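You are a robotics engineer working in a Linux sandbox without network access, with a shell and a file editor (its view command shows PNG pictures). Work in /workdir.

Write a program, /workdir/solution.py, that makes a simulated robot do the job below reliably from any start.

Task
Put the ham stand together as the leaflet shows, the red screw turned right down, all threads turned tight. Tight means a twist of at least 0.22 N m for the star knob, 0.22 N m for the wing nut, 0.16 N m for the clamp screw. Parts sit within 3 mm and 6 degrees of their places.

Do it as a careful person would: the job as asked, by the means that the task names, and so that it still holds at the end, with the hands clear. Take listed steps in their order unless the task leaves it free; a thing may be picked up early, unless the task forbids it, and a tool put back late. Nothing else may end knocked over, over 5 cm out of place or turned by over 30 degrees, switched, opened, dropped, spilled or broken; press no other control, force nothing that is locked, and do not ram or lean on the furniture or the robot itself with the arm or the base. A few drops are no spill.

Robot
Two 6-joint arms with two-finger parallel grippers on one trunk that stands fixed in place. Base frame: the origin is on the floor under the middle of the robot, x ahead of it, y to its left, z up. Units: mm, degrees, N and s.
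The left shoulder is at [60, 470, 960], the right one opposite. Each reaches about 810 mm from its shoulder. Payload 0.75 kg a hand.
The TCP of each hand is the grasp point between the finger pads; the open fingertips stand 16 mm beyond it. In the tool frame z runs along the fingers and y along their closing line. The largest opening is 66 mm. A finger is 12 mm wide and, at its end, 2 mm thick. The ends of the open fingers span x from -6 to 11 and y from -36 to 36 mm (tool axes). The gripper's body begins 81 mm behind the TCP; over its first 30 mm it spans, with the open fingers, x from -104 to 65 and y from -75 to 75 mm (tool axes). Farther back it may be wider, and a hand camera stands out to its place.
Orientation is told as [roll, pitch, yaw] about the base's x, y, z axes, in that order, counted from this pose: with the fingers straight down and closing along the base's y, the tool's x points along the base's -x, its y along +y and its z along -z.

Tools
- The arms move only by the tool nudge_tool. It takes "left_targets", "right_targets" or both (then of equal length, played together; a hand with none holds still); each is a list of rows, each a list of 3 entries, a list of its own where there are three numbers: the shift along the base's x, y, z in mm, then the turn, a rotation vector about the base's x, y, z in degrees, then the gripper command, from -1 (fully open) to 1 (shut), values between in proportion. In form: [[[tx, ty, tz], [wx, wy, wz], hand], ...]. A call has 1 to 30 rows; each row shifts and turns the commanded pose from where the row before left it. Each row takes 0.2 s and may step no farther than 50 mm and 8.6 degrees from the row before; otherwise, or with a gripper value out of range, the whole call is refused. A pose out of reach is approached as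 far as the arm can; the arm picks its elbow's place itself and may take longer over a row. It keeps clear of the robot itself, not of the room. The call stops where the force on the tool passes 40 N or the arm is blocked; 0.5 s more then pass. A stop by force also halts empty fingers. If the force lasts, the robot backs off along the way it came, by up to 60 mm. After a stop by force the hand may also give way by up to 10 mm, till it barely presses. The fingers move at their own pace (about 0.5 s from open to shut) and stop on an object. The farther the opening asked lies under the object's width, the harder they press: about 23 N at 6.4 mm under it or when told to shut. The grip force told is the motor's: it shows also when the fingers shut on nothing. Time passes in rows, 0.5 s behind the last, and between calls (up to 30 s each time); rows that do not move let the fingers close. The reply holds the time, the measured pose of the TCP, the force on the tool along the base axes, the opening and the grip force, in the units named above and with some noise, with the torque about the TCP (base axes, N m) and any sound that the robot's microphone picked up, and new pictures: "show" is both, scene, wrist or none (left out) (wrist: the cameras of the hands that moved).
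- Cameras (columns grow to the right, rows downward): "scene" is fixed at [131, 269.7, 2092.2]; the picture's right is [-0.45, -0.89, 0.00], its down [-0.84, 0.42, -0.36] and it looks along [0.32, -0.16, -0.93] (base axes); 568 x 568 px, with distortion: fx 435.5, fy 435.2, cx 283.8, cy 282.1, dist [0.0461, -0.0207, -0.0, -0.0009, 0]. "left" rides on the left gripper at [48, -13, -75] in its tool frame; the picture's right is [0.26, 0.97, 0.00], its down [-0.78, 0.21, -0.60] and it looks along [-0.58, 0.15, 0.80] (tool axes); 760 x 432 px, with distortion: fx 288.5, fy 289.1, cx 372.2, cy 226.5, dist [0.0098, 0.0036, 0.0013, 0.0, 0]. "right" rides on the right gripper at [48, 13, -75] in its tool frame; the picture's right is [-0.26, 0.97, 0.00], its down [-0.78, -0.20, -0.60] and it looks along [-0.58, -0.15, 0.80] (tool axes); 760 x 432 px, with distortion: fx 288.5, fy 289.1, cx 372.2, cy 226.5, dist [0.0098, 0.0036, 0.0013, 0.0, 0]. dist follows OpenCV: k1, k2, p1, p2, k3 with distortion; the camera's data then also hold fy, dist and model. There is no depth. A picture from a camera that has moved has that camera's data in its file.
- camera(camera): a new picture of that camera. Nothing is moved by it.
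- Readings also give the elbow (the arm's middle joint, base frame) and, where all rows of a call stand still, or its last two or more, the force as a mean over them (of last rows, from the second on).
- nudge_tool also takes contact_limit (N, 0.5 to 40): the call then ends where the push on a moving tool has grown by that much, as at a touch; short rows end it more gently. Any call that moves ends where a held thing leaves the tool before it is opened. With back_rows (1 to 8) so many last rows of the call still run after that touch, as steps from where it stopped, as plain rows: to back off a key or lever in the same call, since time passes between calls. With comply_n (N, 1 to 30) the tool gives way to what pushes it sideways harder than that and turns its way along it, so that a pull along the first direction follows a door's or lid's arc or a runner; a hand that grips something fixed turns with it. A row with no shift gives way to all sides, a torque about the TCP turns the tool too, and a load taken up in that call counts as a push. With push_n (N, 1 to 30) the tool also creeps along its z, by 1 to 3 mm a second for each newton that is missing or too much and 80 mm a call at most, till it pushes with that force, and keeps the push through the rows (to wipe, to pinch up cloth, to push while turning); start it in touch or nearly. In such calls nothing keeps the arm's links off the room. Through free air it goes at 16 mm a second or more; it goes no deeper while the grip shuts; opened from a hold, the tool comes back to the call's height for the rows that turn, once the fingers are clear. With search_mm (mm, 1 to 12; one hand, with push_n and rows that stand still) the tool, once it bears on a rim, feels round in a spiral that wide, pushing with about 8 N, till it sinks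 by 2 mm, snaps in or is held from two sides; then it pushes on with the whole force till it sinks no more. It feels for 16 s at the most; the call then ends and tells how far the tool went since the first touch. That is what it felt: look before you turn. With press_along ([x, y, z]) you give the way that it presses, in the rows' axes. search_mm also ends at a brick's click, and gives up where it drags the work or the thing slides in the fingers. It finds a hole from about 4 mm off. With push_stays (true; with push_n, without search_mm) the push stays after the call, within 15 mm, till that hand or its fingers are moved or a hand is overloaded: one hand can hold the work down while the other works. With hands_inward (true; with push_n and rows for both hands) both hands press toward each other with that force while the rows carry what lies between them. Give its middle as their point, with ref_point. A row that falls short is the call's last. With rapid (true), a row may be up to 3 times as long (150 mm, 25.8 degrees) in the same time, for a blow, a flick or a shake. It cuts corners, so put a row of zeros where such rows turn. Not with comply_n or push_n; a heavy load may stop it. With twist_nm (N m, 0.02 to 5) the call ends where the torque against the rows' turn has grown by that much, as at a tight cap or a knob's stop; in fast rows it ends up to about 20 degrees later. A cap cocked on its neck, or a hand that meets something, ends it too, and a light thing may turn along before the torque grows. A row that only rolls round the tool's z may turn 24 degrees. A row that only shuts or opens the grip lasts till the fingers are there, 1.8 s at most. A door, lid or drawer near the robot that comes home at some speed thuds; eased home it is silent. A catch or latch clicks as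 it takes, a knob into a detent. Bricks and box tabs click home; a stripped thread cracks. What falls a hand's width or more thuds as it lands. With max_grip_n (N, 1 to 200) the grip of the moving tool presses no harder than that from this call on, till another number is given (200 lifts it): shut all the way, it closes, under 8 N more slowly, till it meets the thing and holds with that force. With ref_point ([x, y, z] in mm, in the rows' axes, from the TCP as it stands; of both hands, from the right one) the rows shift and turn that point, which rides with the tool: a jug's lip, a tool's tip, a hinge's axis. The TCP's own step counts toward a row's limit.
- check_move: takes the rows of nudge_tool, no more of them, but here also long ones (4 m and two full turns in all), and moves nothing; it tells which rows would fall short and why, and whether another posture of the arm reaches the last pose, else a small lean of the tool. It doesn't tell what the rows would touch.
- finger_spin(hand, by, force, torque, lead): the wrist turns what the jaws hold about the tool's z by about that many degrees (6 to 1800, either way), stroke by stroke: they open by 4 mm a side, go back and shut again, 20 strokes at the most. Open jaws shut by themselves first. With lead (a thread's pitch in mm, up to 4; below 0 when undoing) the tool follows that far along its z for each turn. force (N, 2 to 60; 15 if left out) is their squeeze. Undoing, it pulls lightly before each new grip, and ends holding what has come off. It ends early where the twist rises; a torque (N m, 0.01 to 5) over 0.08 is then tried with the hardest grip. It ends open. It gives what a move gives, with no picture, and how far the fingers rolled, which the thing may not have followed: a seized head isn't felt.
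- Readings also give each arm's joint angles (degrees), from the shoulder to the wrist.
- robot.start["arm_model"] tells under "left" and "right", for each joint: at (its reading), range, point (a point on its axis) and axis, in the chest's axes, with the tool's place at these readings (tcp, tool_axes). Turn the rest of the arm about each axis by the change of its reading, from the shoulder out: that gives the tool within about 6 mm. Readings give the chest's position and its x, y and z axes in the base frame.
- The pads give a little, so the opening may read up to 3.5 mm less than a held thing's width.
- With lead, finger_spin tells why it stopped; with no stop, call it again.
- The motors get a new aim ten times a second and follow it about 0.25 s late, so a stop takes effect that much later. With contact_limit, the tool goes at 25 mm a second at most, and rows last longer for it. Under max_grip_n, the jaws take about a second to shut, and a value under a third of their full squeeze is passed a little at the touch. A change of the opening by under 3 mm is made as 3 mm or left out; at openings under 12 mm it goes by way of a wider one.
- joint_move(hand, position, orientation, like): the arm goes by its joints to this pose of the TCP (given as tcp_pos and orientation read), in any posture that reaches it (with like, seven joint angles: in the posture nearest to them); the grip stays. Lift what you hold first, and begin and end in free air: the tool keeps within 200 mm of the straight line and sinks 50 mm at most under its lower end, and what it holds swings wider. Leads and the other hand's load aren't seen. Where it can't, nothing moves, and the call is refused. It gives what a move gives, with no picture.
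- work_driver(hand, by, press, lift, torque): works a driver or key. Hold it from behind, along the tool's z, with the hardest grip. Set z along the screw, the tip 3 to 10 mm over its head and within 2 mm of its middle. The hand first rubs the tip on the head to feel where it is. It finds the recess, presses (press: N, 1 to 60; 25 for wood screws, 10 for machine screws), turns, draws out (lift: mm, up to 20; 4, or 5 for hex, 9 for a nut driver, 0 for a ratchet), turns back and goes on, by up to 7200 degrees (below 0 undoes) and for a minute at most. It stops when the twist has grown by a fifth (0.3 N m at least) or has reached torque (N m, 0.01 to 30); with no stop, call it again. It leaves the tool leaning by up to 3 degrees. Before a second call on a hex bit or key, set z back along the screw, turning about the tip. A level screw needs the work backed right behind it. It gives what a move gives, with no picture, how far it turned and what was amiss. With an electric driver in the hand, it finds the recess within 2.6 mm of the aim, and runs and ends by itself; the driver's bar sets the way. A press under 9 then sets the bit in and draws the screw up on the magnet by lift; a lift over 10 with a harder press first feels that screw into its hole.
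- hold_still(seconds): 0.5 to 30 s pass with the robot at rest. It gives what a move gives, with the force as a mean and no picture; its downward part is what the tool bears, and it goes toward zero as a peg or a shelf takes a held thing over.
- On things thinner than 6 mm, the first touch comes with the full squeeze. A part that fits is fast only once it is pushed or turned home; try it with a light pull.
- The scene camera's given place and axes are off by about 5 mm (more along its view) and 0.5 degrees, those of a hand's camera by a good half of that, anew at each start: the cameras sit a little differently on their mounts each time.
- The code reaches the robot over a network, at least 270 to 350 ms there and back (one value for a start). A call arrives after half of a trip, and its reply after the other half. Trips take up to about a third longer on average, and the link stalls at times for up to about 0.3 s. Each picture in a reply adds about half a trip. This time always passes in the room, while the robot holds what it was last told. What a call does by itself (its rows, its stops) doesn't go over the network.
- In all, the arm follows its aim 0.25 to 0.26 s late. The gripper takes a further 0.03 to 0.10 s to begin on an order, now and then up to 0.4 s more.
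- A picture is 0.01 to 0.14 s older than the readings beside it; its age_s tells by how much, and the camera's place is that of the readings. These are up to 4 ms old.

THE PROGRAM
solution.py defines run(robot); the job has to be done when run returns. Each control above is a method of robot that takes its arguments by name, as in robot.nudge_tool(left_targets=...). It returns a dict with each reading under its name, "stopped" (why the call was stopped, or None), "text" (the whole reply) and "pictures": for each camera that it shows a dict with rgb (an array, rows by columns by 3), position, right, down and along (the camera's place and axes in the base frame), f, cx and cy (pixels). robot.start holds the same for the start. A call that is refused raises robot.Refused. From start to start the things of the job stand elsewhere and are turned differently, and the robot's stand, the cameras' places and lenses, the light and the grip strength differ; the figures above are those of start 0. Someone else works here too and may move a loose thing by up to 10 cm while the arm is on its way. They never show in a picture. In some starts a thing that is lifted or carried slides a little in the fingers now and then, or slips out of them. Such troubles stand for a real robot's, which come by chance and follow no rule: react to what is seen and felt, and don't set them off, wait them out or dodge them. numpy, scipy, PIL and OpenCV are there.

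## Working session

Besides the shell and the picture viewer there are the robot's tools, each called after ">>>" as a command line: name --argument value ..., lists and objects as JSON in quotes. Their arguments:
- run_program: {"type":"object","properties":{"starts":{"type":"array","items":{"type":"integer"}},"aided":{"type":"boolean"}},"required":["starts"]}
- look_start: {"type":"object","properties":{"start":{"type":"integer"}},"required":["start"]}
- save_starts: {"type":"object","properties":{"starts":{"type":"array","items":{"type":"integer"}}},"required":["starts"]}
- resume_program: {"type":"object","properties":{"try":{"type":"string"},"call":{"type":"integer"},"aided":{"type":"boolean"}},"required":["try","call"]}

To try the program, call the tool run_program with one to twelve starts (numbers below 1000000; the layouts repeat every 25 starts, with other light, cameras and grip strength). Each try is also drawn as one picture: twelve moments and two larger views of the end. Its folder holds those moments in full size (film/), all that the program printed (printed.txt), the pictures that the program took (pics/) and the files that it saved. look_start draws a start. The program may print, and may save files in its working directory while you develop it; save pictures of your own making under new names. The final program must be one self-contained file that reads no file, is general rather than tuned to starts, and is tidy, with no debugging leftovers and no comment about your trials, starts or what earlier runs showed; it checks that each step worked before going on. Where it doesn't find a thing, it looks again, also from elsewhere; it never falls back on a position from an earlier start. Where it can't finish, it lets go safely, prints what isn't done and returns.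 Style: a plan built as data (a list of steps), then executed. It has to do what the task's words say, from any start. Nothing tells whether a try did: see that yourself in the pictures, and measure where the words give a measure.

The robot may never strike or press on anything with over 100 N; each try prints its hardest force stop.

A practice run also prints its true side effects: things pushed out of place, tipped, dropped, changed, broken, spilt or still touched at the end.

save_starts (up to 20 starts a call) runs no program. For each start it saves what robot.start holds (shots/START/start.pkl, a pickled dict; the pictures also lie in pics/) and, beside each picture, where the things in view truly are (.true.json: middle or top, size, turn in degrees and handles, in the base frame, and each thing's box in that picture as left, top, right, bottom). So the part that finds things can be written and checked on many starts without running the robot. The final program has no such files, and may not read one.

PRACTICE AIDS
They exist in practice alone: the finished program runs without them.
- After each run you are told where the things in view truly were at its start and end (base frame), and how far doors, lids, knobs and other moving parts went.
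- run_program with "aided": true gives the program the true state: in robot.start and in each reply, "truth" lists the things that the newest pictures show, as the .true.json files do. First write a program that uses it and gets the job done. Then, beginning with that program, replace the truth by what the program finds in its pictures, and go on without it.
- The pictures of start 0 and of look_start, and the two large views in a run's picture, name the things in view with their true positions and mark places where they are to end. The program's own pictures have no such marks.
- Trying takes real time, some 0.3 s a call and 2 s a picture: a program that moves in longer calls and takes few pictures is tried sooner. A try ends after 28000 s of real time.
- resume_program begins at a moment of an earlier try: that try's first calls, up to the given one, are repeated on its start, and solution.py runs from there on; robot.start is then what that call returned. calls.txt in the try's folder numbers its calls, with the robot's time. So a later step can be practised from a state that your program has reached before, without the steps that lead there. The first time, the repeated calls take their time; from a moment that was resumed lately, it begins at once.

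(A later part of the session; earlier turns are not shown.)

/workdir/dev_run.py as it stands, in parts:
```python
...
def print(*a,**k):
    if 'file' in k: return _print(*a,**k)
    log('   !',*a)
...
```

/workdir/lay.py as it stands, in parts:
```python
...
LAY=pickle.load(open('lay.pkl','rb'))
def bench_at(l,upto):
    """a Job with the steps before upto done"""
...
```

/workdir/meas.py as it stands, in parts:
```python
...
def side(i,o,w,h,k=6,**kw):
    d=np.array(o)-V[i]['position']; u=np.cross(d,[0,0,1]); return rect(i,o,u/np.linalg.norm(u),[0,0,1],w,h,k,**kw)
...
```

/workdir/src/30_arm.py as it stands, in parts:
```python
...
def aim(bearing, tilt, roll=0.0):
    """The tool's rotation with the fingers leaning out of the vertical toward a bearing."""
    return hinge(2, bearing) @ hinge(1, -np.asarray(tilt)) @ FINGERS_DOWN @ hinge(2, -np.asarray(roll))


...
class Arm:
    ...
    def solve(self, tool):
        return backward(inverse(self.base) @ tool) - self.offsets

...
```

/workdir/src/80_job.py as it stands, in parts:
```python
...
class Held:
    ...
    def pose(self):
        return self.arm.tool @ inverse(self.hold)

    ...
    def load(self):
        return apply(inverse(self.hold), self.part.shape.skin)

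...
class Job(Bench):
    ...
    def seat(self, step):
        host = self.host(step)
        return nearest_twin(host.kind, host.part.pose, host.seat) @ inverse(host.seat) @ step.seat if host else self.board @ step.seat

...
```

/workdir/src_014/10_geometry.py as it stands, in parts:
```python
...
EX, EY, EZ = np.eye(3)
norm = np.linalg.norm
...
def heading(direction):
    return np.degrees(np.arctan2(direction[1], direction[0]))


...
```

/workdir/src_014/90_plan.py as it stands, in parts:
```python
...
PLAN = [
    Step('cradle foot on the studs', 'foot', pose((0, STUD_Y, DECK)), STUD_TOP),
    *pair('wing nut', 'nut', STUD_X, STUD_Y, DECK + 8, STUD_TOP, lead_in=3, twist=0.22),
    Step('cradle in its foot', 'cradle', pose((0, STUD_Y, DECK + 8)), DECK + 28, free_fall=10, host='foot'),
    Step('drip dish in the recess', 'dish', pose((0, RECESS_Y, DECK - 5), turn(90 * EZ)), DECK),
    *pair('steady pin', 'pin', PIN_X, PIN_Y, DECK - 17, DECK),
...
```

```bash
cd /workdir && for s in 8 10 12; do echo "== $s"; awk '/STEP 1 /{p=1} /STEP 3 /{p=0} p' runs/016_start$s/log.txt | cut -c1-150 | grep -v "locate\|board\|hold v" | head -48; done
```

```text
== 8
[126 280] STEP 1 far wing nut
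[135 309]   pick right at [-124. -221.    8.] cost 18.0 pinch 1 tilt 0 hold (2.5 14.5 5.0|-0 127 -127)
[148 329]   put down (-4.9 -55.0 37.0|23 24 88) fall 10.00 cost 67.2
[150 333]   let go at (-4.0 -57.2 47.1|23 24 88) F [ 0.4 -0.9  0.8]
[160 362]   pick right at [ 16. -59.  40.] cost 20.6 pinch 1 tilt 51 hold (-7.1 15.6 5.0|-42 101 -101)
[174 384]   put down (-74.1 -270.8 13.2|25 21 19) fall 0.00 cost 16.8
[176 388]   let go at (-73.2 -269.0 12.2|25 20 20) F [-1.8 -2.3  3.4]
[183 402]   pick right at [ -72. -269.   18.] cost 6.9 pinch 0 tilt 8 hold (4.1 0.0 18.6|-0 -173 -0)
[194 423]   put down (-75.0 -270.0 8.0|-0 -0 -100) fall 3.00 cost 15.0
[196 427]   let go at (-75.4 -269.7 11.0|0 0 -100) F [0.3 0.4 2.2]
[204 445]   pick right at [ -74. -268.   18.] cost 6.9 pinch 0 tilt 7 hold (4.1 0.0 18.6|-0 -173 -0)
[225 476]   enter True calls 7 tilt 7 off (0.5 -0.3 -3.5|-0 -0 0) F [6.3 5.2 3.9]
[227 480]   let go at (43.3 -144.8 48.6|-1 -1 139) F [-4.7 -3.8 -3.9]
[234 491]   confirm v69 True 0.85/0.84 (-0.4 -0.1 7.8|-0 0 139) truth-160.4-187.0-49.9 tilt 89/0
[234 491]   turning right tilt 12 400.00 75 h 7.8
[237 498]   thread v70 z 7.8->7.8 yaw 139->137 0.51/0.70 truth-160.4-187.0-50.0 tilt 89/0
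[238 502]   stroke 1 400->325 False open 38.60 M [ 0.18 -0.15  0.08] F [-4.9 -5.1 -3.6]
[240 505]   thread v71 z 7.6->7.3 yaw 63->52 0.39/0.64 truth-160.4-187.0-49.4 tilt 89/0
[241 510]   stroke 2 400->326 False open 14.20 M [ 0.06 -0.17  0.07] F [-6.3 -5.5  0.5]
[243 512]   thread v72 z 7.0->7.1 yaw -22->-9 0.58/0.76 truth-160.4-187.0-49.3 tilt 89/0
[246 518]   stroke 3 376->325 False open 14.20 M [ 0.13 -0.02  0.1 ] F [-5.6 -6.4  0.3]
[248 521]   thread v73 z 6.9->6.8 yaw -59->-58 0.42/0.62 truth-160.4-187.0-49.0 tilt 89/0
[249 525]   stroke 4 400->325 False open 38.90 M [ 0.28 -0.2   0.09] F [-8.4 -7.2 -0.2]
[251 528]   thread v74 z 6.6->6.0 yaw -133->-136 0.50/0.74 truth-160.4-187.0-48.2 tilt 89/0
[254 535]   stroke 5 400->325 False open 14.80 M [0.01 0.   0.1 ] F [-6.9 -6.2  0.2]
[256 537]   thread v75 z 5.7->6.7 yaw 149->155 0.56/0.73 truth-160.4-187.0-48.9 tilt 89/0
[258 541]   stroke 6 359->326 False open 14.20 M [ 0.01 -0.07  0.11] F [-6.  -5.5 -0.3]
[260 544]   thread v76 z 6.6->5.9 yaw 121->122 0.51/0.64 truth-160.4-187.0-48.0 tilt 89/0
[261 549]   stroke 7 400->326 False open 38.60 M [ 0.11 -0.1   0.1 ] F [-5.4 -5.1 -0.4]
[263 552]   thread v77 z 5.6->5.6 yaw 47->44 0.52/0.75 truth-160.4-187.0-47.8 tilt 89/0
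[264 556]   stroke 8 400->326 False open 14.20 M [ 0.06 -0.09  0.09] F [-4.5 -4.8  0.2]
[266 559]   thread v78 z 5.3->5.9 yaw -31->-13 0.60/0.77 truth-160.4-187.0-48.0 tilt 89/0
[275 571]   stroke 9 371->325 False open 13.90 M [0.04 0.02 0.11] F [-8.4 -6.5  0. ]
[277 575]   thread v79 z 5.7->5.5 yaw -59->-58 0.49/0.59 truth-160.4-187.0-47.7 tilt 89/0
[280 581]   stroke 10 400->325 False open 38.60 M [-0.01 -0.01  0.1 ] F [-8.2 -7.1  0.6]
[282 584]   thread v80 z 5.2->5.2 yaw -133->-133 0.54/0.72 truth-160.4-187.0-47.4 tilt 89/0
[287 593]   stroke 11 400->325 False open 14.20 M [ 0.11 -0.07  0.14] F [-6.9 -5.8 -0.2]
[289 595]   thread v81 z 4.9->5.1 yaw 152->167 0.67/0.75 truth-160.4-187.0-47.2 tilt 89/0
[291 600]   stroke 12 372->326 False open 13.90 M [0.1  0.03 0.08] F [-6.5 -6.1  0.8]
[293 604]   thread v82 z 4.9->5.2 yaw 121->122 0.53/0.64 truth-160.4-187.0-47.4 tilt 89/0
[295 609]   stroke 13 400->325 False open 38.60 M [ 0.32 -0.2   0.1 ] F [-7.7 -7.   0.3]
[297 612]   thread v83 z 5.0->4.4 yaw 47->43 0.57/0.72 truth-160.4-187.0-46.5 tilt 89/0
[299 618]   stroke 14 400->326 False open 14.80 M [ 0.06 -0.02  0.09] F [-5.7 -5.2 -0.1]
[301 620]   thread v84 z 4.1->3.8 yaw -32->-24 0.52/0.74 truth-160.4-187.0-45.9 tilt 89/0
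[303 624]   stroke 15 361->326 False open 14.20 M [ 0.08 -0.02  0.12] F [-6.9 -5.8 -1. ]
[305 627]   thread v85 z 3.6->3.7 yaw -59->-61 0.57/0.69 truth-160.4-187.0-45.9 tilt 89/0
[306 632]   stroke 16 400->326 False open 38.60 M [ 0.22 -0.17  0.09] F [-7.4 -6.3 -0.5]
[308 635]   thread v86 z 3.4->3.5 yaw -135->-136 0.55/0.73 truth-160.4-187.0-45.7 tilt 89/0
== 10
[140 330] STEP 1 far wing nut
[149 359]   pick right at [-124. -114.    8.] cost 19.9 pinch 1 tilt 19 hold (2.5 17.5 5.0|-0 127 -127)
[170 388]   put down (-73.8 -270.2 13.2|27 22 78) fall 0.00 cost 17.8
[172 392]   let go at (-73.5 -270.1 11.9|26 22 78) F [ 1.1 -1.   4.2]
[179 407]   pick right at [ -75. -270.   18.] cost 8.6 pinch 0 tilt 22 hold (7.1 0.0 17.1|-0 -158 -0)
[205 452]   enter True calls 6 tilt 23 off (0.4 0.6 -2.9|-1 -0 -0) F [ 1.2  2.7 -2.1]
[207 454]   let go at (44.8 -146.4 48.2|-1 -1 172) F [-4.3 -7.4 -3. ]
[214 466]   confirm v62 True 0.87/0.89 (0.2 -0.8 12.1|0 0 176) truth-165.6-173.0-53.3 tilt 90/0
[214 466]   turning right tilt 30 210.00 45 h 12.1
[217 475]   thread v63 z 12.1->8.9 yaw 176->176 0.92/0.87 truth-165.6-173.0-50.0 tilt 90/0
[220 481]   stroke 1 201->165 False open 13.90 M [-0.03 -0.08  0.1 ] F [-3.1 -6.1  0.4]
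[222 484]   thread v64 z 8.8->9.2 yaw 140->141 0.93/0.87 truth-165.6-173.0-50.4 tilt 90/0
[225 489]   stroke 2 210->197 False open 13.90 M [-0.01 -0.07 -0.08] F [-2.1 -1.3  1. ]
[227 491]   thread v65 z 9.2->9.8 yaw 128->172 0.92/0.84 truth-165.6-173.0-51.0 tilt 90/0
[232 499]   stroke 3 196->166 False open 13.90 M [0.06 0.02 0.06] F [-3.4 -5.9  2.8]
[234 501]   thread v66 z 9.7->9.4 yaw 142->142 0.94/0.87 truth-165.6-173.0-50.6 tilt 90/0
[236 506]   stroke 4 210->166 False open 14.30 M [ 0.07 -0.01  0.07] F [-5.7 -7.7 -3.6]
[238 509]   thread v67 z 9.3->9.4 yaw 98->144 0.98/0.86 truth-165.6-173.0-50.5 tilt 90/0
[240 514]   stroke 5 210->166 False open 14.30 M [-0.08  0.07  0.07] F [-3.6 -5.8 -0.2]
[242 516]   thread v68 z 9.2->10.0 yaw 100->143 0.98/0.87 truth-165.6-173.0-51.2 tilt 90/0
[244 521]   stroke 6 210->166 False open 14.10 M [-0.02  0.    0.02] F [-4.8 -7.1 -0.5]
[246 523]   thread v69 z 9.9->8.8 yaw 98->142 0.96/0.86 truth-165.6-173.0-50.0 tilt 90/0
[248 528]   stroke 7 210->166 False open 14.10 M [-0.05  0.09  0.07] F [-5.2 -6.8 -0.4]
[250 531]   thread v70 z 8.7->8.6 yaw 98->142 0.92/0.86 truth-165.6-173.0-49.8 tilt 90/0
[252 536]   stroke 8 210->166 False open 14.30 M [-0.02  0.    0.06] F [-3.5 -6.  -0.2]
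[254 538]   thread v71 z 8.5->8.8 yaw 98->143 0.91/0.86 truth-165.6-173.0-49.9 tilt 90/0
[256 543]   stroke 9 210->166 False open 14.30 M [0.01 0.07 0.03] F [-5.1 -7.7 -0.2]
[258 545]   thread v72 z 8.6->9.3 yaw 99->143 0.94/0.86 truth-165.6-173.0-50.4 tilt 90/0
[260 550]   stroke 10 210->166 False open 14.30 M [0.01 0.04 0.12] F [-3.2 -5.8  0.3]
[262 553]   thread v73 z 9.1->9.1 yaw 99->143 0.92/0.86 truth-165.6-173.0-50.3 tilt 90/0
[264 558]   stroke 11 210->166 False open 14.10 M [ 0.12 -0.01  0.11] F [-3.1 -6.8 -1.6]
[266 560]   thread v74 z 9.0->8.6 yaw 98->143 0.97/0.87 truth-165.6-173.0-49.8 tilt 90/0
[268 565]   stroke 12 210->165 False open 14.10 M [-0.04  0.01  0.01] F [-1.8 -2.9  0.1]
[270 568]   thread v75 z 8.5->8.6 yaw 99->144 0.88/0.84 truth-165.6-173.0-49.8 tilt 90/0
[272 572]   stroke 13 210->166 False open 14.10 M [ 0.01  0.   -0.01] F [-5.2 -7.4 -1.2]
[274 575]   thread v76 z 8.5->9.3 yaw 100->145 0.89/0.85 truth-165.6-173.0-50.5 tilt 90/0
[279 583]   stroke 14 210->166 False open 14.30 M [-0.04  0.05  0.06] F [-6.4 -7.8  0.5]
[281 585]   thread v77 z 9.2->9.3 yaw 100->143 0.88/0.85 truth-165.6-173.0-50.4 tilt 90/0
[283 590]   stroke 15 210->166 False open 14.30 M [-0.03  0.09  0.08] F [-4.8 -5.9  0.3]
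[285 593]   thread v78 z 9.1->8.8 yaw 98->143 0.89/0.84 truth-165.6-173.0-50.0 tilt 90/0
[287 597]   stroke 16 210->196 False open 13.90 M [-0.03  0.07 -0.04] F [0.  1.7 4. ]
[289 599]   thread v79 z 8.8->8.4 yaw 129->174 0.84/0.86 truth-165.6-173.0-49.6 tilt 90/0
[294 607]   stroke 17 198->166 False open 13.90 M [ 0.07 -0.07  0.09] F [-2.3 -4.   1. ]
[296 609]   thread v80 z 8.3->8.4 yaw 141->142 0.87/0.85 truth-165.6-173.0-49.5 tilt 90/0
[298 614]   stroke 18 210->166 False open 14.10 M [0.01 0.02 0.02] F [-4.1 -7.  -1.5]
[300 616]   thread v81 z 8.2->8.8 yaw 97->145 0.90/0.84 truth-165.6-173.0-50.0 tilt 90/0
[302 621]   stroke 19 210->166 False open 14.10 M [-0.05  0.06  0.08] F [-4.9 -8.   0.2]
[304 623]   thread v82 z 8.6->9.0 yaw 101->144 0.91/0.86 truth-165.6-173.0-50.2 tilt 90/0
== 12
[126 284] STEP 1 far wing nut
[134 307]   pick right at [-117. -343.    9.] cost 17.7 pinch 1 tilt 19 hold (-2.5 17.5 5.0|90 -0 -0)
[150 338]   put down (-74.3 -330.4 12.5|24 14 59) fall 0.00 cost 15.0
[152 343]   let go at (-73.9 -329.7 12.0|23 13 59) F [-0.9 -0.1  5.7]
[161 367]   pick right at [ -74. -328.   18.] cost 6.1 pinch 0 tilt 8 hold (4.1 0.0 18.6|-0 -173 -0)
[181 405]   enter True calls 6 tilt 8 off (0.0 0.2 -5.2|0 -0 0) F [4.7 3.4 0.5]
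[183 408]   let go at (43.4 -144.6 48.3|-0 -0 145) F [-5.4 -4.9 -4.5]
[190 421]   confirm v57 True 0.84/0.87 (-0.2 -0.7 7.4|1 1 144) truth+0.7-0.1-0.7 tilt 0/0
[190 421]   turning right tilt 12 400.00 80 h 7.4
[194 432]   thread v58 z 7.4->7.6 yaw 144->146 0.53/0.70 truth+0.7-0.1-0.9 tilt 0/0
[197 438]   stroke 1 351->320 False open 13.90 M [0.13 0.02 0.12] F [-7.5 -6.8 -9.4]
[199 441]   thread v59 z 7.5->7.9 yaw 116->119 0.45/0.66 truth+0.7+0.9-1.2 tilt 0/0
[204 450]   stroke 2 400->320 False open 38.00 M [ 0.   -0.02  0.06] F [-6.5 -5.6  0.1]
[206 454]   thread v60 z 7.7->7.7 yaw 40->40 0.21/0.44 truth+0.7-0.1-0.9 tilt 0/0
[207 458]   stroke 3 400->320 False open 14.90 M [ 0.19 -0.02  0.1 ] F [-9.2 -6.8 -0.2]
[209 463]   thread v61 z 7.4->7.1 yaw -40->-40 0.53/0.65 truth+0.7-0.1-0.3 tilt 0/0
[211 468]   stroke 4 400->320 False open 38.60 M [ 0.21 -0.15  0.14] F [-6.7 -4.3  0.4]
[213 472]   thread v62 z 6.8->6.0 yaw -119->-125 0.38/0.63 truth+0.7-0.1-0.3 tilt 0/0
[217 480]   stroke 5 400->320 False open 13.90 M [ 0.   -0.07  0.11] F [-6.7 -5.2  0.2]
[219 483]   thread v63 z 5.7->5.6 yaw 155->165 0.35/0.65 truth+0.7-0.1+0.1 tilt 0/0
[221 488]   stroke 6 370->321 False open 13.90 M [ 0.11 -0.08  0.07] F [-6.6 -6.1 -0.1]
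[223 492]   thread v64 z 5.5->6.1 yaw 116->119 0.41/0.59 truth+0.7-0.1-0.3 tilt 0/0
[225 498]   stroke 7 400->321 False open 38.30 M [ 0.22 -0.2   0.04] F [-6.  -4.9  0.4]
[227 502]   thread v65 z 5.8->4.1 yaw 40->36 0.42/0.66 truth+0.7-0.1+1.6 tilt 0/0
[230 508]   stroke 8 400->320 False open 14.90 M [ 0.04 -0.01  0.1 ] F [-7.9 -5.8 -0.1]
[232 512]   thread v66 z 3.9->5.8 yaw -44->-40 0.61/0.68 truth+0.7-0.1-1.1 tilt 0/0
[234 518]   stroke 9 400->321 False open 38.60 M [ 0.3  -0.08  0.14] F [-7.  -5.7  0.2]
[236 522]   thread v67 z 5.5->5.1 yaw -119->-123 0.50/0.61 truth+0.7-0.1-0.4 tilt 0/0
[237 526]   stroke 10 400->321 False open 13.90 M [ 0.17 -0.04  0.11] F [-7.6 -5.9  0.3]
[239 529]   thread v68 z 4.8->4.3 yaw 158->165 0.55/0.69 truth+0.7+0.9+0.4 tilt 0/0
[241 534]   stroke 11 369->321 False open 13.90 M [0.09 0.   0.12] F [-5.3 -4.  -0.7]
[243 538]   thread v69 z 4.2->4.2 yaw 117->120 0.52/0.58 truth-0.3-0.1+0.6 tilt 0/0
[244 542]   stroke 12 400->321 False open 38.30 M [ 0.14 -0.16  0.06] F [-6.8 -5.5 -1. ]
[246 546]   thread v70 z 3.9->3.9 yaw 40->40 0.27/0.61 truth+0.7-0.1-0.2 tilt 0/0
[247 550]   stroke 13 400->321 False open 14.90 M [ 0.15 -0.09  0.09] F [-9.5 -7.7 -0.3]
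[249 555]   thread v71 z 3.6->4.0 yaw -39->-36 0.57/0.63 truth+0.7-0.1-0.3 tilt 0/0
[252 561]   stroke 14 349->320 False open 13.90 M [0.09 0.   0.08] F [-5.6 -5.3 -0.4]
[254 565]   thread v72 z 3.9->4.1 yaw -65->-64 0.55/0.69 truth+0.7-0.1-0.4 tilt 0/0
[256 570]   stroke 15 397->321 False open 38.30 M [ 0.1  -0.14  0.12] F [-5.7 -5.4 -0.4]
[258 575]   thread v73 z 3.8->2.4 yaw -141->-143 0.47/0.69 truth-0.3-0.1+1.3 tilt 0/0
[261 581]   stroke 16 400->321 False open 14.90 M [-0.06  0.09  0.11] F [-8.1 -6.3  0.2]
[263 585]   thread v74 z 2.1->3.4 yaw 138->138 0.55/0.64 truth+0.7-0.1+0.3 tilt 0/0
[265 591]   stroke 17 400->321 False open 38.60 M [ 0.32 -0.14  0.1 ] F [-7.4 -5.8 -0.5]
[267 594]   thread v75 z 3.1->2.8 yaw 59->59 0.45/0.61 truth+0.7-0.1-0.1 tilt 0/0
[268 599]   stroke 18 400->321 False open 13.90 M [ 0.14 -0.09  0.1 ] F [-6.4 -5.1  0.3]
[270 602]   thread v76 z 2.5->1.9 yaw -21->-16 0.53/0.72 truth+0.7-0.1+0.9 tilt 0/0
[273 607]   stroke 19 368->321 False open 13.90 M [0.12 0.03 0.12] F [-4.8 -5.6  0.7]
[275 611]   thread v77 z 1.7->2.5 yaw -64->-61 0.47/0.62 truth+0.7-0.1+0.3 tilt 0/0
```

```bash
cd /workdir && cat lay.py && cat tthr.py && cat src/70_bench.py
```

```text
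from dev import *
if not os.path.exists('lay.pkl'):
    out={}
    for run in RUNS:
        D,arms,V=loadal(run); P=pickle.load(open(f'runs/{run}/parts1.pkl','rb')); TL=pickle.load(open(f'runs/{run}/leaf2.pkl','rb')); TL=pose(TL[:3,3]*(1,1,0),turn([0,0,turn_vector(TL)[2]]))
        if run.endswith('38'): P.remove([p for p in P if p['kind']=='yoke'][0])
        out[int(run[-2:])%25]=dict(W=D['W'],arms=[{k:v for k,v in a.__dict__.items() if k not in('robot','X')} for a in arms.values()],parts=[(p['kind'],p['pose'],p['truth']['tilt']) for p in P],TL=TL)
    pickle.dump(out,open('lay.pkl','wb'))
LAY=pickle.load(open('lay.pkl','rb'))
def bench_at(l,upto):
    """a Job with the steps before upto done"""
    L=LAY[l]; b=Job.__new__(Job); b.arms=[]
    for d in L['arms']: a=Arm.__new__(Arm); a.__dict__.update(d); b.arms.append(a)
    b.parts=[Part(k,T) for k,T,t in L['parts']]; b.board=np.eye(4); b.scenery=[apply(L['TL'],LEAFLET_STAND)]; b.shunned=[]; b.busy=None
    for st in PLAN[:upto]:
        p=next((p for p in b.parts if p.kind==st.kind and not p.seated),None)
        if p is None: p=Part(st.kind,st.seat); b.parts.append(p)
        p.pose,p.seated=st.seat,True; st.part=p
    return b
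from lay import *
for l in (range(25) if sys.argv[1]=='all' else eval('[%s]'%sys.argv[1])):
    out=[]; t=time.time()
    for k,hs in ((1,[9]),(2,[9]),(15,[6.5]),(16,[6.5]),(17,[20.5])):
        if len(sys.argv)>2 and str(k) not in sys.argv[2].split(','): continue
        b=bench_at(l,k+1); st=PLAN[k]; st.part.pose=shifted(st.seat,hs[0]*EZ); T=(WingNut if k<3 else StarGrip)(b,st)
        try:
            if k<3: T.plan(); out.append('%s%.0f/%.0f'%(T.arm.side[0],angle(T.rotation[:,2],-EZ),heading(T.rotation[:,2])))
            else:
                s=''
                while T.height>0: T.plan(); s+=' %s%.0f-%.0f:%d(%.0f)>%d'%(T.arm.side[0],*angle(T.holds[[0,-1],:3,2],-EZ),SWING*(len(T.holds)-1),b.room(st.part).risk(T.arm,T.placed(T.lowest,0)@T.holds,STAR_GRIPS[st.kind][2]).max(),T.lowest); T.height=T.lowest
                out.append(s)
        except Trouble as e: out.append('NONE')
    print(l,LAY[l]['W'][:2].astype(int),' |'.join(out),'%.0fs'%(time.time()-t),flush=True)


# ---------------------------------------------------------------------------------------------
# What is known of the workplace, and the looks that find it out.
# ---------------------------------------------------------------------------------------------
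KIT = {'foot': 1, 'nut': 2, 'cradle': 1, 'dish': 1, 'pin': 2, 'ring': 2, 'column': 2, 'yoke': 1, 'sleeve': 2, 'bar': 1,
       'knob': 2, 'screw': 1}
STAND = {'board': BOARD, 'post': POSTS}
UNSURVEYED = ([box((-130, 232), (200, 600), (0, 100)), box((-130, 232), (-660, -50), (0, 85)),
               plate([(125, 0), (390, 0), (300, 270)], 290) - 160 * EY]
              + [lathe([(14, 0), (14, ROD_TOP + 10)], (x, ROD_Y)) for x in (-ROD_X, ROD_X)])
# The left arm's survey: the spot looked at, the bearing from the arm's own and the tilt; the right one's is mirrored.
SURVEY = [(120, 560, 0, 10), (-40, 520, 35, -10), (-20, 380, -30, -10), (130, 400, 20, 20), (110, 250, -35, 25),
          (-30, 250, 25, 0), (40, 150, 10, 25), (0, 60, -15, 20), (30, -20, 15, 40), (-20, 130, -40, 30),
          (60, 330, -60, 15), (60, 450, 55, 25)]
GOOD_FIT, SURE_FIT = 0.5, 0.75
USUAL_SIDE = {kind: -400 if kind in ('foot', 'nut', 'cradle', 'dish', 'pin', 'screw') else 400 for kind in KIT}


@dataclass(eq=False)
class Part:
    kind: str
    pose: np.ndarray
    seated: bool = False

    @property
    def shape(self):
        return PARTS[self.kind]

    @property
    def centre(self):
        return apply(self.pose, self.shape.middle)


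def board_centre(views, around, reach):
    """Where the views together show most of a board's top."""
    grid = np.moveaxis(np.mgrid[-reach - 80:reach + 80:3, -reach - 210:reach + 210:3, DECK:DECK + 1][..., 0], 0, -1) + around
    evidence = sum(view.shows(grid) * (view.chance('board', view.project(grid)) - 0.4) for view in views)
    score = cv2.blur(evidence, (133, 50), borderType=cv2.BORDER_CONSTANT)
    if score.max() < 0.15:
        raise Trouble('the board is not in sight')
    return grid[np.unravel_index(score.argmax(), score.shape)] - DECK * EZ


def settled(kind, placement):
    """A part's pose without the slight tilt that a fit gives to what in truth lies flat."""
    shape, up = PARTS[kind], placement[2, :3]
    lies = [EZ, -EZ] + ([EY, -EY] if shape.symmetry else [unit(up * (1, 1, 0) + 1e-9)])
    nearest = min(lies, key=lambda lie: angle(lie, up))
    if np.radians(angle(nearest, up)) * shape.radius > 0.9:
        return placement
    return about(apply(placement, shape.middle), swing(placement[:3, :3] @ nearest, EZ)) @ placement


class Bench:
    def __init__(self, robot):
        self.arms = [Arm(robot, side) for side in SHOULDERS]
        self.parts, self.board, self.scenery, self.busy = [], np.eye(4), UNSURVEYED, None
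        self.shunned, self.looked_after, self.last_seen = [], [], {}

    def room(self, without=None):
        parts = [apply(part.pose, piece) for part in self.parts if part is not without for piece in part.shape.pieces]
        return Room(self.scenery + [apply(self.board, piece) for piece in POSTS.pieces] + parts, self.shunned)

    def blockers(self, near, without=None):
        """What may hide something at this point."""
        return ([(part.shape, part.pose) for part in self.parts if part is not without and norm(part.centre - near) < 220]
                + [(FURNITURE, np.eye(4))] + [(shape, self.board) for shape in STAND.values() if without is not None])

    def go(self, arm, goal, room, load=np.zeros((0, 3)), opening=None):
        """Takes an arm to a posture, the other one having made way."""
        if self.busy not in (None, arm):
            self.park()
        self.busy, openings = arm, [arm.opening] + [opening] * (opening is not None)
        stops = route(arm, room.whole, goal, np.vstack([*map(finger_skin, openings), load]))
        arm.width = arm.width if opening is None else opening
        arm.travel(stops)

    def park(self):
        if self.busy:
            self.go(self.busy, self.busy.parked, self.room())
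            self.busy = None

    def find_board(self):
        """Lifts both hands well over the counter and looks for the board from there."""
        views = []
        for arm in self.arms:
            arm.travel([np.clip(arm.solve(shifted(arm.tool, 50 * EZ)), JOINT_LOW, JOINT_HIGH), arm.parked])
        for arm in self.arms:
            for bearing in (10, 35, 60):
                arm.travel([backward(pose([290, 0, 235], aim(0, 15))) - arm.hand * bearing * np.eye(6)[0]])
                views.append(arm.look())
            arm.travel([arm.parked])
        centre = board_centre(views, np.array([480, 80, COUNTER]), 300)
        for arm in self.arms:
            rebase(arm, [], pose(-centre))

    def sweep(self, arm, lower=0):
        """Views of all that lies on an arm's side of the counter."""
        room, views = self.room(), []
        for x, y, bearing, tilt in SURVEY:
            target = np.array([x, arm.hand * y, 0.0])
            for more in range(0, 60, 5):
                rotation = aim(heading(target - arm.base[:3, 3]) + arm.hand * bearing, tilt + more)
                sight = rotation @ arm.mount[:3, :3] @ unit(np.array([0, -0.42, 1]))
                eye = target + sight / sight[2] * ((275 if y > 330 else 330) - lower - 1.5 * more)
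                joints = arm.solve(pose(eye - rotation @ arm.mount[:3, 3], rotation))
                if leeway(joints) > 0 and room.whole.room_for(arm, joints[None], finger_skin(WIDEST))[0] > 13:
                    with suppress(NoWay):
                        self.go(arm, joints, room, opening=WIDEST)
                        views.append(arm.look())
                    break
        return views

    def survey(self):
        """Calibrates both arms on the board and finds the leaflet and the parts."""
        self.find_board()
        views = []
        for arm in self.arms:
            own = self.sweep(arm)
            level(arm, own, calibrate(arm, own))
            fit = refine(STAND, pose(board_centre(own, np.zeros(3), 60)), own, (9, 9, 0.3, 0.03, 0.03, 2), (10, 6, 3, 2, 1.2, 1.2))
            if fit.share < 0.4:
                raise Trouble('the board is not where it seemed to be')
            rebase(arm, own, inverse(fit.pose))
            views += own
        self.scenery = [apply(find_leaflet(views), LEAFLET_STAND)]
        self.spot(KIT, views)
        for kind in filter(self.missing, KIT):
            self.search(kind)

    def missing(self, kind):
        return KIT[kind] - sum(part.kind == kind for part in self.parts)

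    def spot(self, kinds, views):
        """Adds the missing parts of these kinds that the views show, and looks more closely where they leave doubt."""
        found = hulls(views)
        for closely, kind in itertools.product((False, True), sorted(kinds, key=lambda kind: -PARTS[kind].radius)):
            shape, (points, votes) = PARTS[kind], found[kind]
            for _ in range(4):
                known = [part for part in self.parts if part.kind == kind]
                for part in known:
                    votes = votes * (shape.distance(apply(inverse(part.pose), points)) > 9)
                if not self.missing(kind) or votes.sum() < 2:
                    break
                centre = likeliest(shape, points, votes)
                close = self.looks_at(centre, (170, 220), 3) if closely else []
                fit = identify(kind, centre, views + close, self.blockers(centre, kind))
                part = Part(kind, settled(kind, fit.pose))
                if fit.score > (0.45 if closely else 0.53) and all(norm(part.centre - other.centre) > 8 for other in known):
                    self.parts.append(part)
                else:
                    votes = votes * (norm(points - centre, axis=1) > 1.3 * shape.radius)

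    def look_at(self, arm, target, distances, unlike, room, load=np.zeros((0, 3))):
        """A view of a point, from well aside of some other places; None if the arm has no such outlook."""
        joints, cameras, space = lookouts(arm, room.whole, target, distances, np.vstack([finger_skin(arm.opening), load]))
        sights = target - cameras[:, :3, 3]
        apart = np.min([angle(sights, target - eye) for eye in unlike] + [np.full(len(joints), 50)], axis=0)
        costs = norm((joints - arm.joints) * (1, 1, 1, 0.5, 0.5, 0.5), axis=1) / 8 - apart + norm(sights, axis=1) / 6 - space
        for k in np.argsort(costs)[:3]:
            with suppress(NoWay):
                self.go(arm, joints[k], room, load)
                return arm.look()

    def looks_at(self, target, distances, count, arm=None, unlike=()):
        arm = arm or min(self.arms, key=lambda arm: norm(arm.base[:3, 3] - target))
        room, views = self.room(), []
        for _ in range(count):
            view = self.look_at(arm, target, distances, [*unlike, *(view.pose[:3, 3] for view in views)], room)
            views += [view] if view else []
        return views

    def locate(self, part, views):
        """Fits a loose part anew about where it is thought to be, whichever way up it lies there."""
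        if not views:
            raise NoWay('there is no place to look at the part from')
        kind, blockers = part.kind, self.blockers(part.centre, part)
        guesses = [part.pose] + [part.pose @ about(part.shape.middle, 180 * EX)] * (kind == 'column')
        fits = [refine({kind: part.shape}, guess, views, (5, 5, 3, 8, 8, 12), (6, 3, 2, 1.2, 1.2), blockers, grounded=True)
                for guess in guesses]
        fit = judge(kind, fits, views, blockers)[0]
        if fit.score < SURE_FIT:
            other = identify(kind, apply(fit.pose, part.shape.bulk), views, blockers)
            fit = other if other.score > fit.score + 0.03 else fit
        if fit.score < GOOD_FIT or presence(kind, fit.pose, views[-1], blockers) < 0.4:
            raise Lost('the part is not where it was')
        part.pose = settled(kind, nearest_twin(kind, fit.pose, part.pose))

    def forget(self, part):
        self.parts.remove(part)
        self.last_seen[part.kind] = part.centre

    def catch_up(self, part, views):
        """Looks after the loose neighbours of a part that the views miss in their places."""
        for other in self.parts:
            if other not in (part, *self.looked_after) and not other.seated and norm(other.centre - part.centre) < 200:
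                shares = [presence(other.kind, other.pose, view, self.blockers(other.centre, other)) for view in views]
                if min(shares) < 0.1 and not any(0.4 < share < 1 for share in shares):
                    self.looked_after.append(other)
                    try:
                        self.locate(other, self.looks_at(other.centre, (150, 210), 2))
                    except Lost:
                        self.forget(other)
                        self.search(other.kind)
                    raise Trouble(f'a {other.kind} beside it seems to have been moved')

    def search(self, kind):
        """Looks for missing parts of a kind: first round where one was last seen, then all over the counter."""
        near = self.last_seen.pop(kind, None)
        side = USUAL_SIDE[kind] if near is None else near[1]
        if near is not None:
            self.spot([kind], self.looks_at(near * (1, 1, 0) + 15 * EZ, (260, 320), 4))
        for lower, arm in itertools.product((50, 90), sorted(self.arms, key=lambda arm: abs(arm.base[1, 3] - side))):
            if self.missing(kind):
                self.spot([kind], self.sweep(arm, lower))
```

```bash
cd /workdir && cat > tmin.py <<'E'
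from lay import *
for l in range(25):
    b=bench_at(l,2); out=[]
    for k in (1,2):
        c=PLAN[k].seat[:3,3]; s=''
        for a in b.arms:
            br=heading(c-a.base[:3,3]); 
            T=np.array([pose(c+8*EZ,aim(br,t))@pose(-FINGER_END) for t in range(0,70)])
            q=a.solve(T); s+=' %s %2d/%2d'%(a.side[0],*[next((t for t in range(70) if q[t,2]>e),99) for e in (27,40)])
        out.append(s)
    print(l,LAY[l]['W'][:2].astype(int),' |'.join(out))
E
OPENBLAS_NUM_THREADS=1 python tmin.py
```

```text
0 [523   0]  l 99/99 r 12/15 | l 50/55 r  0/ 0
1 [473   0]  l 57/62 r  2/ 6 | l 42/45 r  0/ 0
2 [423 100]  l 26/30 r  9/12 | l 13/17 r  0/ 0
3 [473  50]  l 46/50 r  8/12 | l 32/35 r  0/ 0
4 [423 -50]  l 63/69 r  0/ 0 | l 48/52 r  0/ 0
5 [423 100]  l 25/29 r  9/12 | l 13/16 r  0/ 0
6 [423 100]  l 25/29 r 10/13 | l 13/16 r  0/ 0
7 [573  50]  l 99/99 r 28/32 | l 48/52 r 10/14
8 [473   0]  l 56/61 r  2/ 5 | l 41/45 r  0/ 0
9 [423   0]  l 48/52 r  0/ 0 | l 35/39 r  0/ 0
10 [473 100]  l 32/36 r 15/18 | l 19/22 r  0/ 3
11 [373 100]  l 19/23 r  0/ 4 | l  8/11 r  0/ 0
12 [473   0]  l 58/63 r  2/ 6 | l 42/46 r  0/ 0
13 [523 -50]  l 99/99 r  6/ 9 | l 65/99 r  0/ 0
14 [423 100]  l 25/29 r 10/13 | l 12/16 r  0/ 0
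15 [423 100]  l 25/29 r  8/12 | l 13/16 r  0/ 0
16 [523 -50]  l 99/99 r  6/ 9 | l 65/99 r  0/ 0
17 [423  50]  l 38/41 r  0/ 1 | l 25/29 r  0/ 0
18 [473   0]  l 57/62 r  1/ 5 | l 41/45 r  0/ 0
19 [373 200]  l  0/ 1 r 21/25 | l  0/ 0 r 10/13
20 [423  50]  l 35/39 r  0/ 3 | l 23/27 r  0/ 0
21 [523   0]  l 99/99 r 11/14 | l 50/54 r  0/ 0
22 [523  50]  l 55/60 r 19/22 | l 38/42 r  1/ 5
23 [473   0]  l 58/64 r  1/ 4 | l 43/47 r  0/ 0
24 [423 100]  l 25/28 r  9/13 | l 12/16 r  0/ 0
```

```bash
cd /workdir && grep -h "stroke.*True" runs/01[3-7]_start*/log.txt | cut -c1-130 | head -40; echo; awk '/STEP 1 /{p=1} /STEP 2 /{p=0} p' runs/016_start12/log.txt | cut -c1-120 | sed -n 62,100p
```

```text
[510 890]     stroke True turned -125 open 28.3 F [-5.8  1.3 -3.4] T [ 0.31 -0.34  0.12]
[513 900]     stroke True turned -124 open 28.3 F [-5.   1.3 -2.8] T [-0.01 -0.02  0.05]
[515 910]     stroke True turned -124 open 28.5 F [-2.5  0.2 -1.1] T [ 0.16 -0.33  0.15]
[521 924]     stroke True turned -124 open 28.3 F [-3.7  2.1  0.5] T [ 0.06 -0.07  0.11]
[524 934]     stroke True turned -124 open 28.5 F [-5.2  1.5 -0.1] T [ 0.02 -0.06  0.05]
[527 946]     stroke True turned -125 open 28.5 F [-5.5  2.3 -0.3] T [ 0.19 -0.27  0.07]
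[530 956]     stroke True turned -124 open 28.3 F [-5.1  1.2 -4.1] T [ 0.14 -0.35  0.06]
[532 966]     stroke True turned -124 open 28.3 F [-7.1  4.5 -2.6] T [ 0.03 -0.39  0.08]
[536 978]     stroke True turned -125 open 28.3 F [-6.7  2.9 -2.4] T [ 0.1  -0.44  0.08]
[541 990]     stroke True turned -125 open 28.5 F [-1.6 -1.1  0.5] T [-0.01 -0.05  0.13]
[546 1003]     stroke True turned -124 open 28.3 F [-4.5  2.  -2.7] T [ 0.3  -0.11  0.07]
[549 1014]     stroke True turned -125 open 28.3 F [-3.6  1.1 -0.7] T [ 0.22 -0.17  0.09]
[552 1024]     stroke True turned -124 open 28.3 F [-6.4  2.9  0.2] T [ 0.17 -0.37  0.1 ]
[556 1037]     stroke True turned -125 open 28.3 F [-3.9  0.9  0.5] T [ 0.03 -0.03  0.11]
[560 1049]     stroke True turned -125 open 28.3 F [-4.4  1.4 -1.6] T [ 0.22 -0.19  0.1 ]
[564 1061]     stroke True turned -124 open 28.3 F [-2.4 -0.6 -3.4] T [ 0.3  -0.12  0.12]
[568 1074]     stroke True turned -124 open 28.3 F [-2.8 -0.4  0.1] T [0.18 0.07 0.12]
[630 1192]     stroke True turned -160 open 30.8 F [-8.2  5.5  0.9] T [ 0.01 -0.27  0.11]
[633 1205]     stroke True turned -159 open 28.7 F [-7.   2.3 -0.5] T [-0.07 -0.15  0.1 ]
[640 1222]     stroke True turned -160 open 32.1 F [-5.2  0.3 -3.2] T [ 0.03 -0.3   0.09]
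[643 1236]     stroke True turned -160 open 31.5 F [-4.1  1.8  0.2] T [0.08 0.22 0.07]
[650 1253]     stroke True turned -159 open 28.3 F [-2.5 -0.8 -1.3] T [ 0.1  -0.16  0.14]
[654 1266]     stroke True turned -159 open 32.1 F [-1.3 -0.4  2.9] T [0.26 0.31 0.11]
[659 1280]     stroke True turned -160 open 31.7 F [-3.3 -0.7 -0.1] T [ 0.14 -0.16  0.12]
[663 1294]     stroke True turned -159 open 28.3 F [-4.4  2.6  0.6] T [0.04 0.12 0.12]
[666 1307]     stroke True turned -159 open 31.9 F [-3.5  1.4  1. ] T [0.38 0.36 0.11]
[670 1321]     stroke True turned -160 open 31.7 F [-5.8  2.7 -2.4] T [ 0.01 -0.44  0.13]
[678 1339]     stroke True turned -160 open 28.3 F [-7.4  3.5 -6.7] T [-0.08 -0.37  0.11]
[681 1352]     stroke True turned -160 open 31.9 F [-6.6  2.5  0.1] T [-0.25 -0.13  0.08]
[686 1366]     stroke True turned -159 open 31.9 F [-4.3  0.9 -1. ] T [0.04 0.19 0.1 ]
[787 1542]     stroke True turned -49 open 27.7 F [ 2.3 -2.2  3.6] T [0.33 0.04 0.07]
[789 1548]     stroke True turned -50 open 24.9 F [ 2.1 -2.   4.6] T [ 0.19 -0.01  0.08]
[793 1555]     stroke True turned -50 open 25.1 F [ 2.7 -3.9  3.5] T [0.15 0.12 0.07]
[801 1567]     stroke True turned -49 open 27.0 F [ 3.4 -3.2  4.3] T [0.04 0.16 0.1 ]
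[804 1573]     stroke True turned -50 open 28.1 F [ 4.1 -4.7  4.3] T [0.08 0.11 0.09]
[808 1582]     stroke True turned -50 open 28.5 F [ 2.9 -2.5  4.2] T [0.04 0.07 0.12]
[811 1588]     stroke True turned -49 open 27.7 F [ 1.8 -3.1  0.9] T [0.01 0.02 0.07]
[813 1593]     stroke True turned -49 open 25.1 F [ 0.9 -0.5  3.3] T [0.28 0.22 0.09]
[816 1599]     stroke True turned -50 open 25.3 F [ 3.2 -1.8  2.4] T [0.06 0.05 0.13]
[818 1604]     stroke True turned -49 open 27.2 F [ 2.4 -1.9  3.2] T [0.17 0.12 0.09]

[282 627]   stroke 21 400->320 False open 14.90 M [ 0.1  -0.07  0.1 ] F [-3.9 -4.2 -0.7]
[284 631]   thread v79 z 0.2->0.2 yaw 136->136 0.40/0.55 truth+0.7-0.1+1.5 tilt 0/0
[285 636]   stroke 22 400->321 False open 38.60 M [-0.04  0.02  0.1 ] F [-6.4 -5.  -0.2]
[287 639]   thread v80 z 0.0->0.0 yaw 56->56 0.28/0.56 truth+0.7-0.1+1.7 tilt 0/0
[289 645]   stroke 23 400->321 False open 13.90 M [ 0.08 -0.1   0.1 ] F [-4.  -4.2  0.7]
[291 648]   thread v81 z 0.0->0.7 yaw -23->-18 0.42/0.61 truth+0.7-0.1+1.1 tilt 0/0
[293 653]   stroke 24 367->320 False open 13.90 M [ 0.12 -0.09  0.1 ] F [-5.2 -3.7 -0.2]
[295 657]   thread v82 z 0.5->0.5 yaw -65->-65 0.30/0.59 truth-0.3-0.1+1.2 tilt 0/0
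[296 661]   stroke 25 397->321 False open 38.30 M [ 0.19 -0.21  0.1 ] F [-5.4 -4.4  0. ]
[298 665]   thread v83 z 0.2->0.0 yaw -141->-141 0.42/0.57 truth-0.3-0.1+0.7 tilt 0/0
[299 670]   stroke 26 400->320 False open 14.90 M [ 0.12 -0.1   0.09] F [-5.1 -4.2 -0.3]
[301 674]   thread v84 z 0.0->0.8 yaw 140->140 0.45/0.69 truth-0.3-0.1-0.0 tilt 0/0
[304 680]   stroke 27 400->320 False open 38.30 M [ 0.4  -0.23  0.11] F [-9.3 -7.2  0.2]
[306 684]   thread v85 z 0.5->0.5 yaw 61->61 0.28/0.52 truth+0.7-0.1+0.2 tilt 0/0
[310 692]   stroke 28 400->320 False open 13.90 M [ 0.08 -0.08  0.1 ] F [-8.  -6.9  0. ]
[312 695]   thread v86 z 0.2->0.4 yaw -19->-12 0.44/0.55 truth+1.7+0.9+0.3 tilt 0/0
[314 700]   stroke 29 372->321 False open 13.90 M [ 0.17 -0.03  0.11] F [-3.4 -3.2  0. ]
[316 704]   thread v87 z 0.2->0.8 yaw -64->-59 0.36/0.57 truth+0.7+0.9-1.1 tilt 0/0
[319 711]   stroke 30 400->321 False open 38.30 M [-0.22  0.27  0.08] F [-4.8 -4.1  0.2]
[321 714]   thread v88 z 0.6->0.6 yaw -139->-139 0.32/0.54 truth+1.7+0.9-0.8 tilt 0/0
[323 721]   stroke 31 400->321 False open 14.20 M [ 0.08 -0.04  0.39] F [-6.6 -6.  -0.4]
[325 723]   thread v89 z 0.3->0.3 yaw 142->142 0.34/0.53 truth+1.7-0.1-0.5 tilt 0/0
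[328 730]   stroke 32 347->321 True open 14.20 M [ 0.2  -0.16  0.09] F [-4.  -4.5  0. ]
[330 733]   thread v90 z 0.2->0.4 yaw 116->169 0.42/0.56 truth+0.7-0.1-0.6 tilt 0/0
[332 740]   stroke 33 373->321 False open 13.90 M [0.   0.05 0.3 ] F [-2.9 -4.1  0. ]
[334 743]   thread v91 z 0.2->0.2 yaw 117->117 0.29/0.49 truth+0.7-0.1-0.4 tilt 0/0
[335 749]   stroke 34 398->321 True open 14.20 M [ 0.19 -0.17  0.08] F [-4.5 -4.2  0.3]
[337 753]   thread v92 z 0.0->0.0 yaw 40->40 0.31/0.46 truth+0.7-0.1-0.3 tilt 0/0
[338 758]   stroke 35 400->321 False open 14.20 M [ 0.11 -0.06  0.39] F [-7.8 -7.  -3.3]
[340 762]   thread v93 z 0.0->0.0 yaw -39->-39 0.33/0.49 truth+0.7-0.1-0.3 tilt 0/0
[342 768]   stroke 36 400->321 False open 14.20 M [ 0.09 -0.05  0.36] F [-6.7 -5.7  0.1]
[344 772]   thread v94 z 0.0->0.0 yaw -118->-118 0.33/0.55 truth+1.7-0.1-0.3 tilt 0/0
[345 777]   stroke 37 400->321 False open 14.20 M [0.01 0.03 0.38] F [-5.  -6.3 -0.5]
[347 781]   thread v95 z 0.0->0.0 yaw 163->169 0.40/0.56 truth-0.3-0.1-0.3 tilt 0/0
[349 786]   stroke 38 373->321 False open 14.20 M [ 0.11 -0.12  0.38] F [-5.9 -6.  -0.4]
[351 790]   thread v96 z 0.0->0.0 yaw 117->117 0.41/0.53 truth-0.3-0.1-0.3 tilt 0/0
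[352 796]   stroke 39 398->321 False open 14.20 M [ 0.04 -0.03  0.36] F [-5.4 -5.5  0.2]
[354 800]   thread v97 z 0.0->0.0 yaw 40->40 0.19/0.60 truth+0.7-0.1-0.3 tilt 0/0
[355 805]   stroke 40 400->321 False open 14.20 M [ 0.07 -0.05  0.38] F [-5.8 -4.1  0.4]
```

```bash
cd /workdir && cat > t3.py <<'E'
import pickle,glob,sys,numpy as np
for f in sorted(glob.glob('runs/01[4-6]_start*/rec.pkl')):
    D=pickle.load(open(f,'rb')); last=None; out=[]
    for n,name,k,r in D['log']:
        if name=='nudge_tool' and 'twist_nm' in k:
            side='left' if 'left_targets' in k else 'right'; rows=k[side+'_targets']
            M=r[side+'_wrist_torque'][2]
            if r['stopped'] or M>0.2: out.append('%d:%s tw%.2f rows%d@%.1f M%.2f o%.0f %s'%(n,side[0],k['twist_nm'],len(rows),np.linalg.norm(rows[-1][1]),M,r[side+'_opening'],(r['stopped'] or '')[:110]))
    if out: print(f); print('\n'.join(out[:7]))
E
python t3.py | cut -c1-190
```

```text
runs/014_start1/rec.pkl
571:l tw0.32 rows18@7.4 M-0.33 o28 stopped in row 11 (left hand): the torque grew by the amount asked; the commanded pose is now the measured one
575:l tw0.32 rows18@7.4 M-0.51 o28 stopped in row 4 (left hand): the torque grew by the amount asked; the commanded pose is now the measured one
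690:l tw0.32 rows23@7.3 M-0.40 o28 stopped in row 8 (left hand): the torque grew by the amount asked; the commanded pose is now the measured one
693:l tw0.32 rows24@7.3 M-0.14 o30 stopped in row 4 (left hand): the torque grew by the amount asked; the commanded pose is now the measured one
914:l tw0.26 rows8@7.1 M0.27 o28 
916:l tw0.26 rows8@7.1 M-0.37 o25 stopped in row 5 (left hand): the torque grew by the amount asked; the commanded pose is now the measured one
921:l tw0.26 rows8@7.1 M-0.37 o25 stopped in row 5 (left hand): the torque grew by the amount asked; the commanded pose is now the measured one
runs/014_start3/rec.pkl
535:l tw0.32 rows20@7.3 M-0.30 o28 stopped in row 14 (left hand): the torque grew by the amount asked; the commanded pose is now the measured one
540:l tw0.32 rows20@7.3 M-0.39 o32 stopped in row 3 (left hand): the torque grew by the amount asked; the commanded pose is now the measured one
632:l tw0.32 rows24@7.2 M-0.37 o32 stopped in row 14 (left hand): the torque grew by the amount asked; the commanded pose is now the measured one
638:l tw0.32 rows24@7.2 M-0.47 o28 stopped in row 5 (left hand): the torque grew by the amount asked; the commanded pose is now the measured one
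922:l tw0.26 rows10@7.3 M0.31 o25 
925:l tw0.26 rows10@7.3 M-0.40 o25 stopped in row 5 (left hand): the torque grew by the amount asked; the commanded pose is now the measured one
928:l tw0.26 rows10@7.3 M-0.27 o25 stopped in row 4 (left hand): the torque grew by the amount asked; the commanded pose is now the measured one
runs/014_start5/rec.pkl
577:l tw0.32 rows24@7.3 M-0.16 o30 stopped in row 9 (left hand): the torque grew by the amount asked; the commanded pose is now the measured one
582:l tw0.32 rows24@7.3 M-0.03 o31 stopped in row 4 (left hand): the torque grew by the amount asked; the commanded pose is now the measured one
667:l tw0.32 rows26@7.2 M-0.42 o28 stopped in row 13 (left hand): the torque grew by the amount asked; the commanded pose is now the measured one
671:l tw0.32 rows26@7.2 M-0.44 o28 stopped in row 5 (left hand): the torque grew by the amount asked; the commanded pose is now the measured one
848:l tw0.26 rows13@7.1 M-0.36 o25 stopped in row 12 (left hand): the torque grew by the amount asked; the commanded pose is now the measured one
850:l tw0.26 rows14@7.1 M-0.40 o25 stopped in row 5 (left hand): the torque grew by the amount asked; the commanded pose is now the measured one
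852:l tw0.26 rows13@7.1 M-0.19 o25 stopped in row 4 (left hand): the torque grew by the amount asked; the commanded pose is now the measured one
runs/016_start10/rec.pkl
225:r tw0.32 rows8@6.5 M-0.08 o14 stopped in row 4 (right hand): the held thing left the tool; the commanded pose is now the measured one
287:r tw0.32 rows8@6.5 M-0.04 o14 stopped in row 4 (right hand): the held thing left the tool; the commanded pose is now the measured one
326:r tw0.32 rows8@6.5 M-0.37 o24 stopped in row 4 (right hand): the held thing left the tool; the commanded pose is now the measured one
349:r tw0.32 rows8@6.5 M-0.08 o14 stopped in row 4 (right hand): the held thing left the tool; the commanded pose is now the measured one
366:r tw0.32 rows8@6.5 M0.00 o14 stopped in row 8 (right hand): the held thing left the tool; the commanded pose is now the measured one
430:r tw0.32 rows7@6.5 M-0.01 o0 stopped in row 6 (right hand): the held thing left the tool; the commanded pose is now the measured one
runs/016_start11/rec.pkl
653:l tw0.32 rows26@7.2 M0.35 o28 
655:l tw0.32 rows26@7.2 M-0.38 o28 stopped in row 4 (left hand): the torque grew by the amount asked; the commanded pose is now the measured one
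658:l tw0.32 rows26@7.2 M-0.47 o28 stopped in row 5 (left hand): the torque grew by the amount asked; the commanded pose is now the measured one
732:l tw0.32 rows26@7.2 M0.26 o28 
735:l tw0.32 rows26@7.2 M-0.38 o28 stopped in row 4 (left hand): the torque grew by the amount asked; the commanded pose is now the measured one
738:l tw0.32 rows26@7.2 M-0.42 o28 stopped in row 4 (left hand): the torque grew by the amount asked; the commanded pose is now the measured one
891:l tw0.26 rows14@6.9 M0.23 o25 
runs/016_start12/rec.pkl
323:r tw0.32 rows12@7.3 M0.39 o14 
328:r tw0.32 rows5@6.8 M0.09 o14 stopped in row 5 (right hand): the torque grew by the amount asked; the commanded pose is now the measured one
332:r tw0.32 rows9@6.6 M0.30 o14 
335:r tw0.32 rows12@7.1 M0.08 o14 stopped in row 12 (right hand): the torque grew by the amount asked; the commanded pose is now the measured on
338:r tw0.32 rows12@7.3 M0.39 o14 
342:r tw0.32 rows12@7.3 M0.36 o14 
345:r tw0.32 rows12@7.3 M0.38 o14 
runs/016_start13/rec.pkl
642:l tw0.32 rows13@7.0 M-0.10 o28 stopped in row 13 (left hand): the torque grew by the amount asked; the commanded pose is now the measured one
645:l tw0.32 rows13@7.0 M-0.45 o28 stopped in row 7 (left hand): the torque grew by the amount asked; the commanded pose is now the measured one
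712:l tw0.32 rows20@7.0 M-0.26 o29 stopped in row 17 (left hand): the torque grew by the amount asked; the commanded pose is now the measured one
716:l tw0.32 rows20@7.0 M-0.09 o30 stopped in row 4 (left hand): the torque grew by the amount asked; the commanded pose is now the measured one
runs/016_start8/rec.pkl
390:r tw0.32 rows12@6.8 M0.30 o14 
395:r tw0.32 rows8@7.3 M0.34 o14 
403:r tw0.32 rows12@6.8 M0.30 o14 
408:r tw0.32 rows12@6.8 M0.25 o14 
413:r tw0.32 rows9@6.6 M0.29 o14 
417:r tw0.32 rows12@6.8 M0.29 o14 
421:r tw0.32 rows12@6.8 M0.26 o14 
runs/016_start9/rec.pkl
1507:l tw0.32 rows21@7.3 M0.01 o29 stopped in row 8 (left hand): the torque grew by the amount asked; the commanded pose is now the measured one
1510:l tw0.32 rows21@7.3 M-0.36 o32 stopped in row 4 (left hand): the torque grew by the amount asked; the commanded pose is now the measured one
1590:l tw0.32 rows25@7.3 M-0.15 o29 stopped in row 14 (left hand): the torque grew by the amount asked; the commanded pose is now the measured one
1593:l tw0.32 rows25@7.3 M-0.25 o29 stopped in row 7 (left hand): the torque grew by the amount asked; the commanded pose is now the measured one
```

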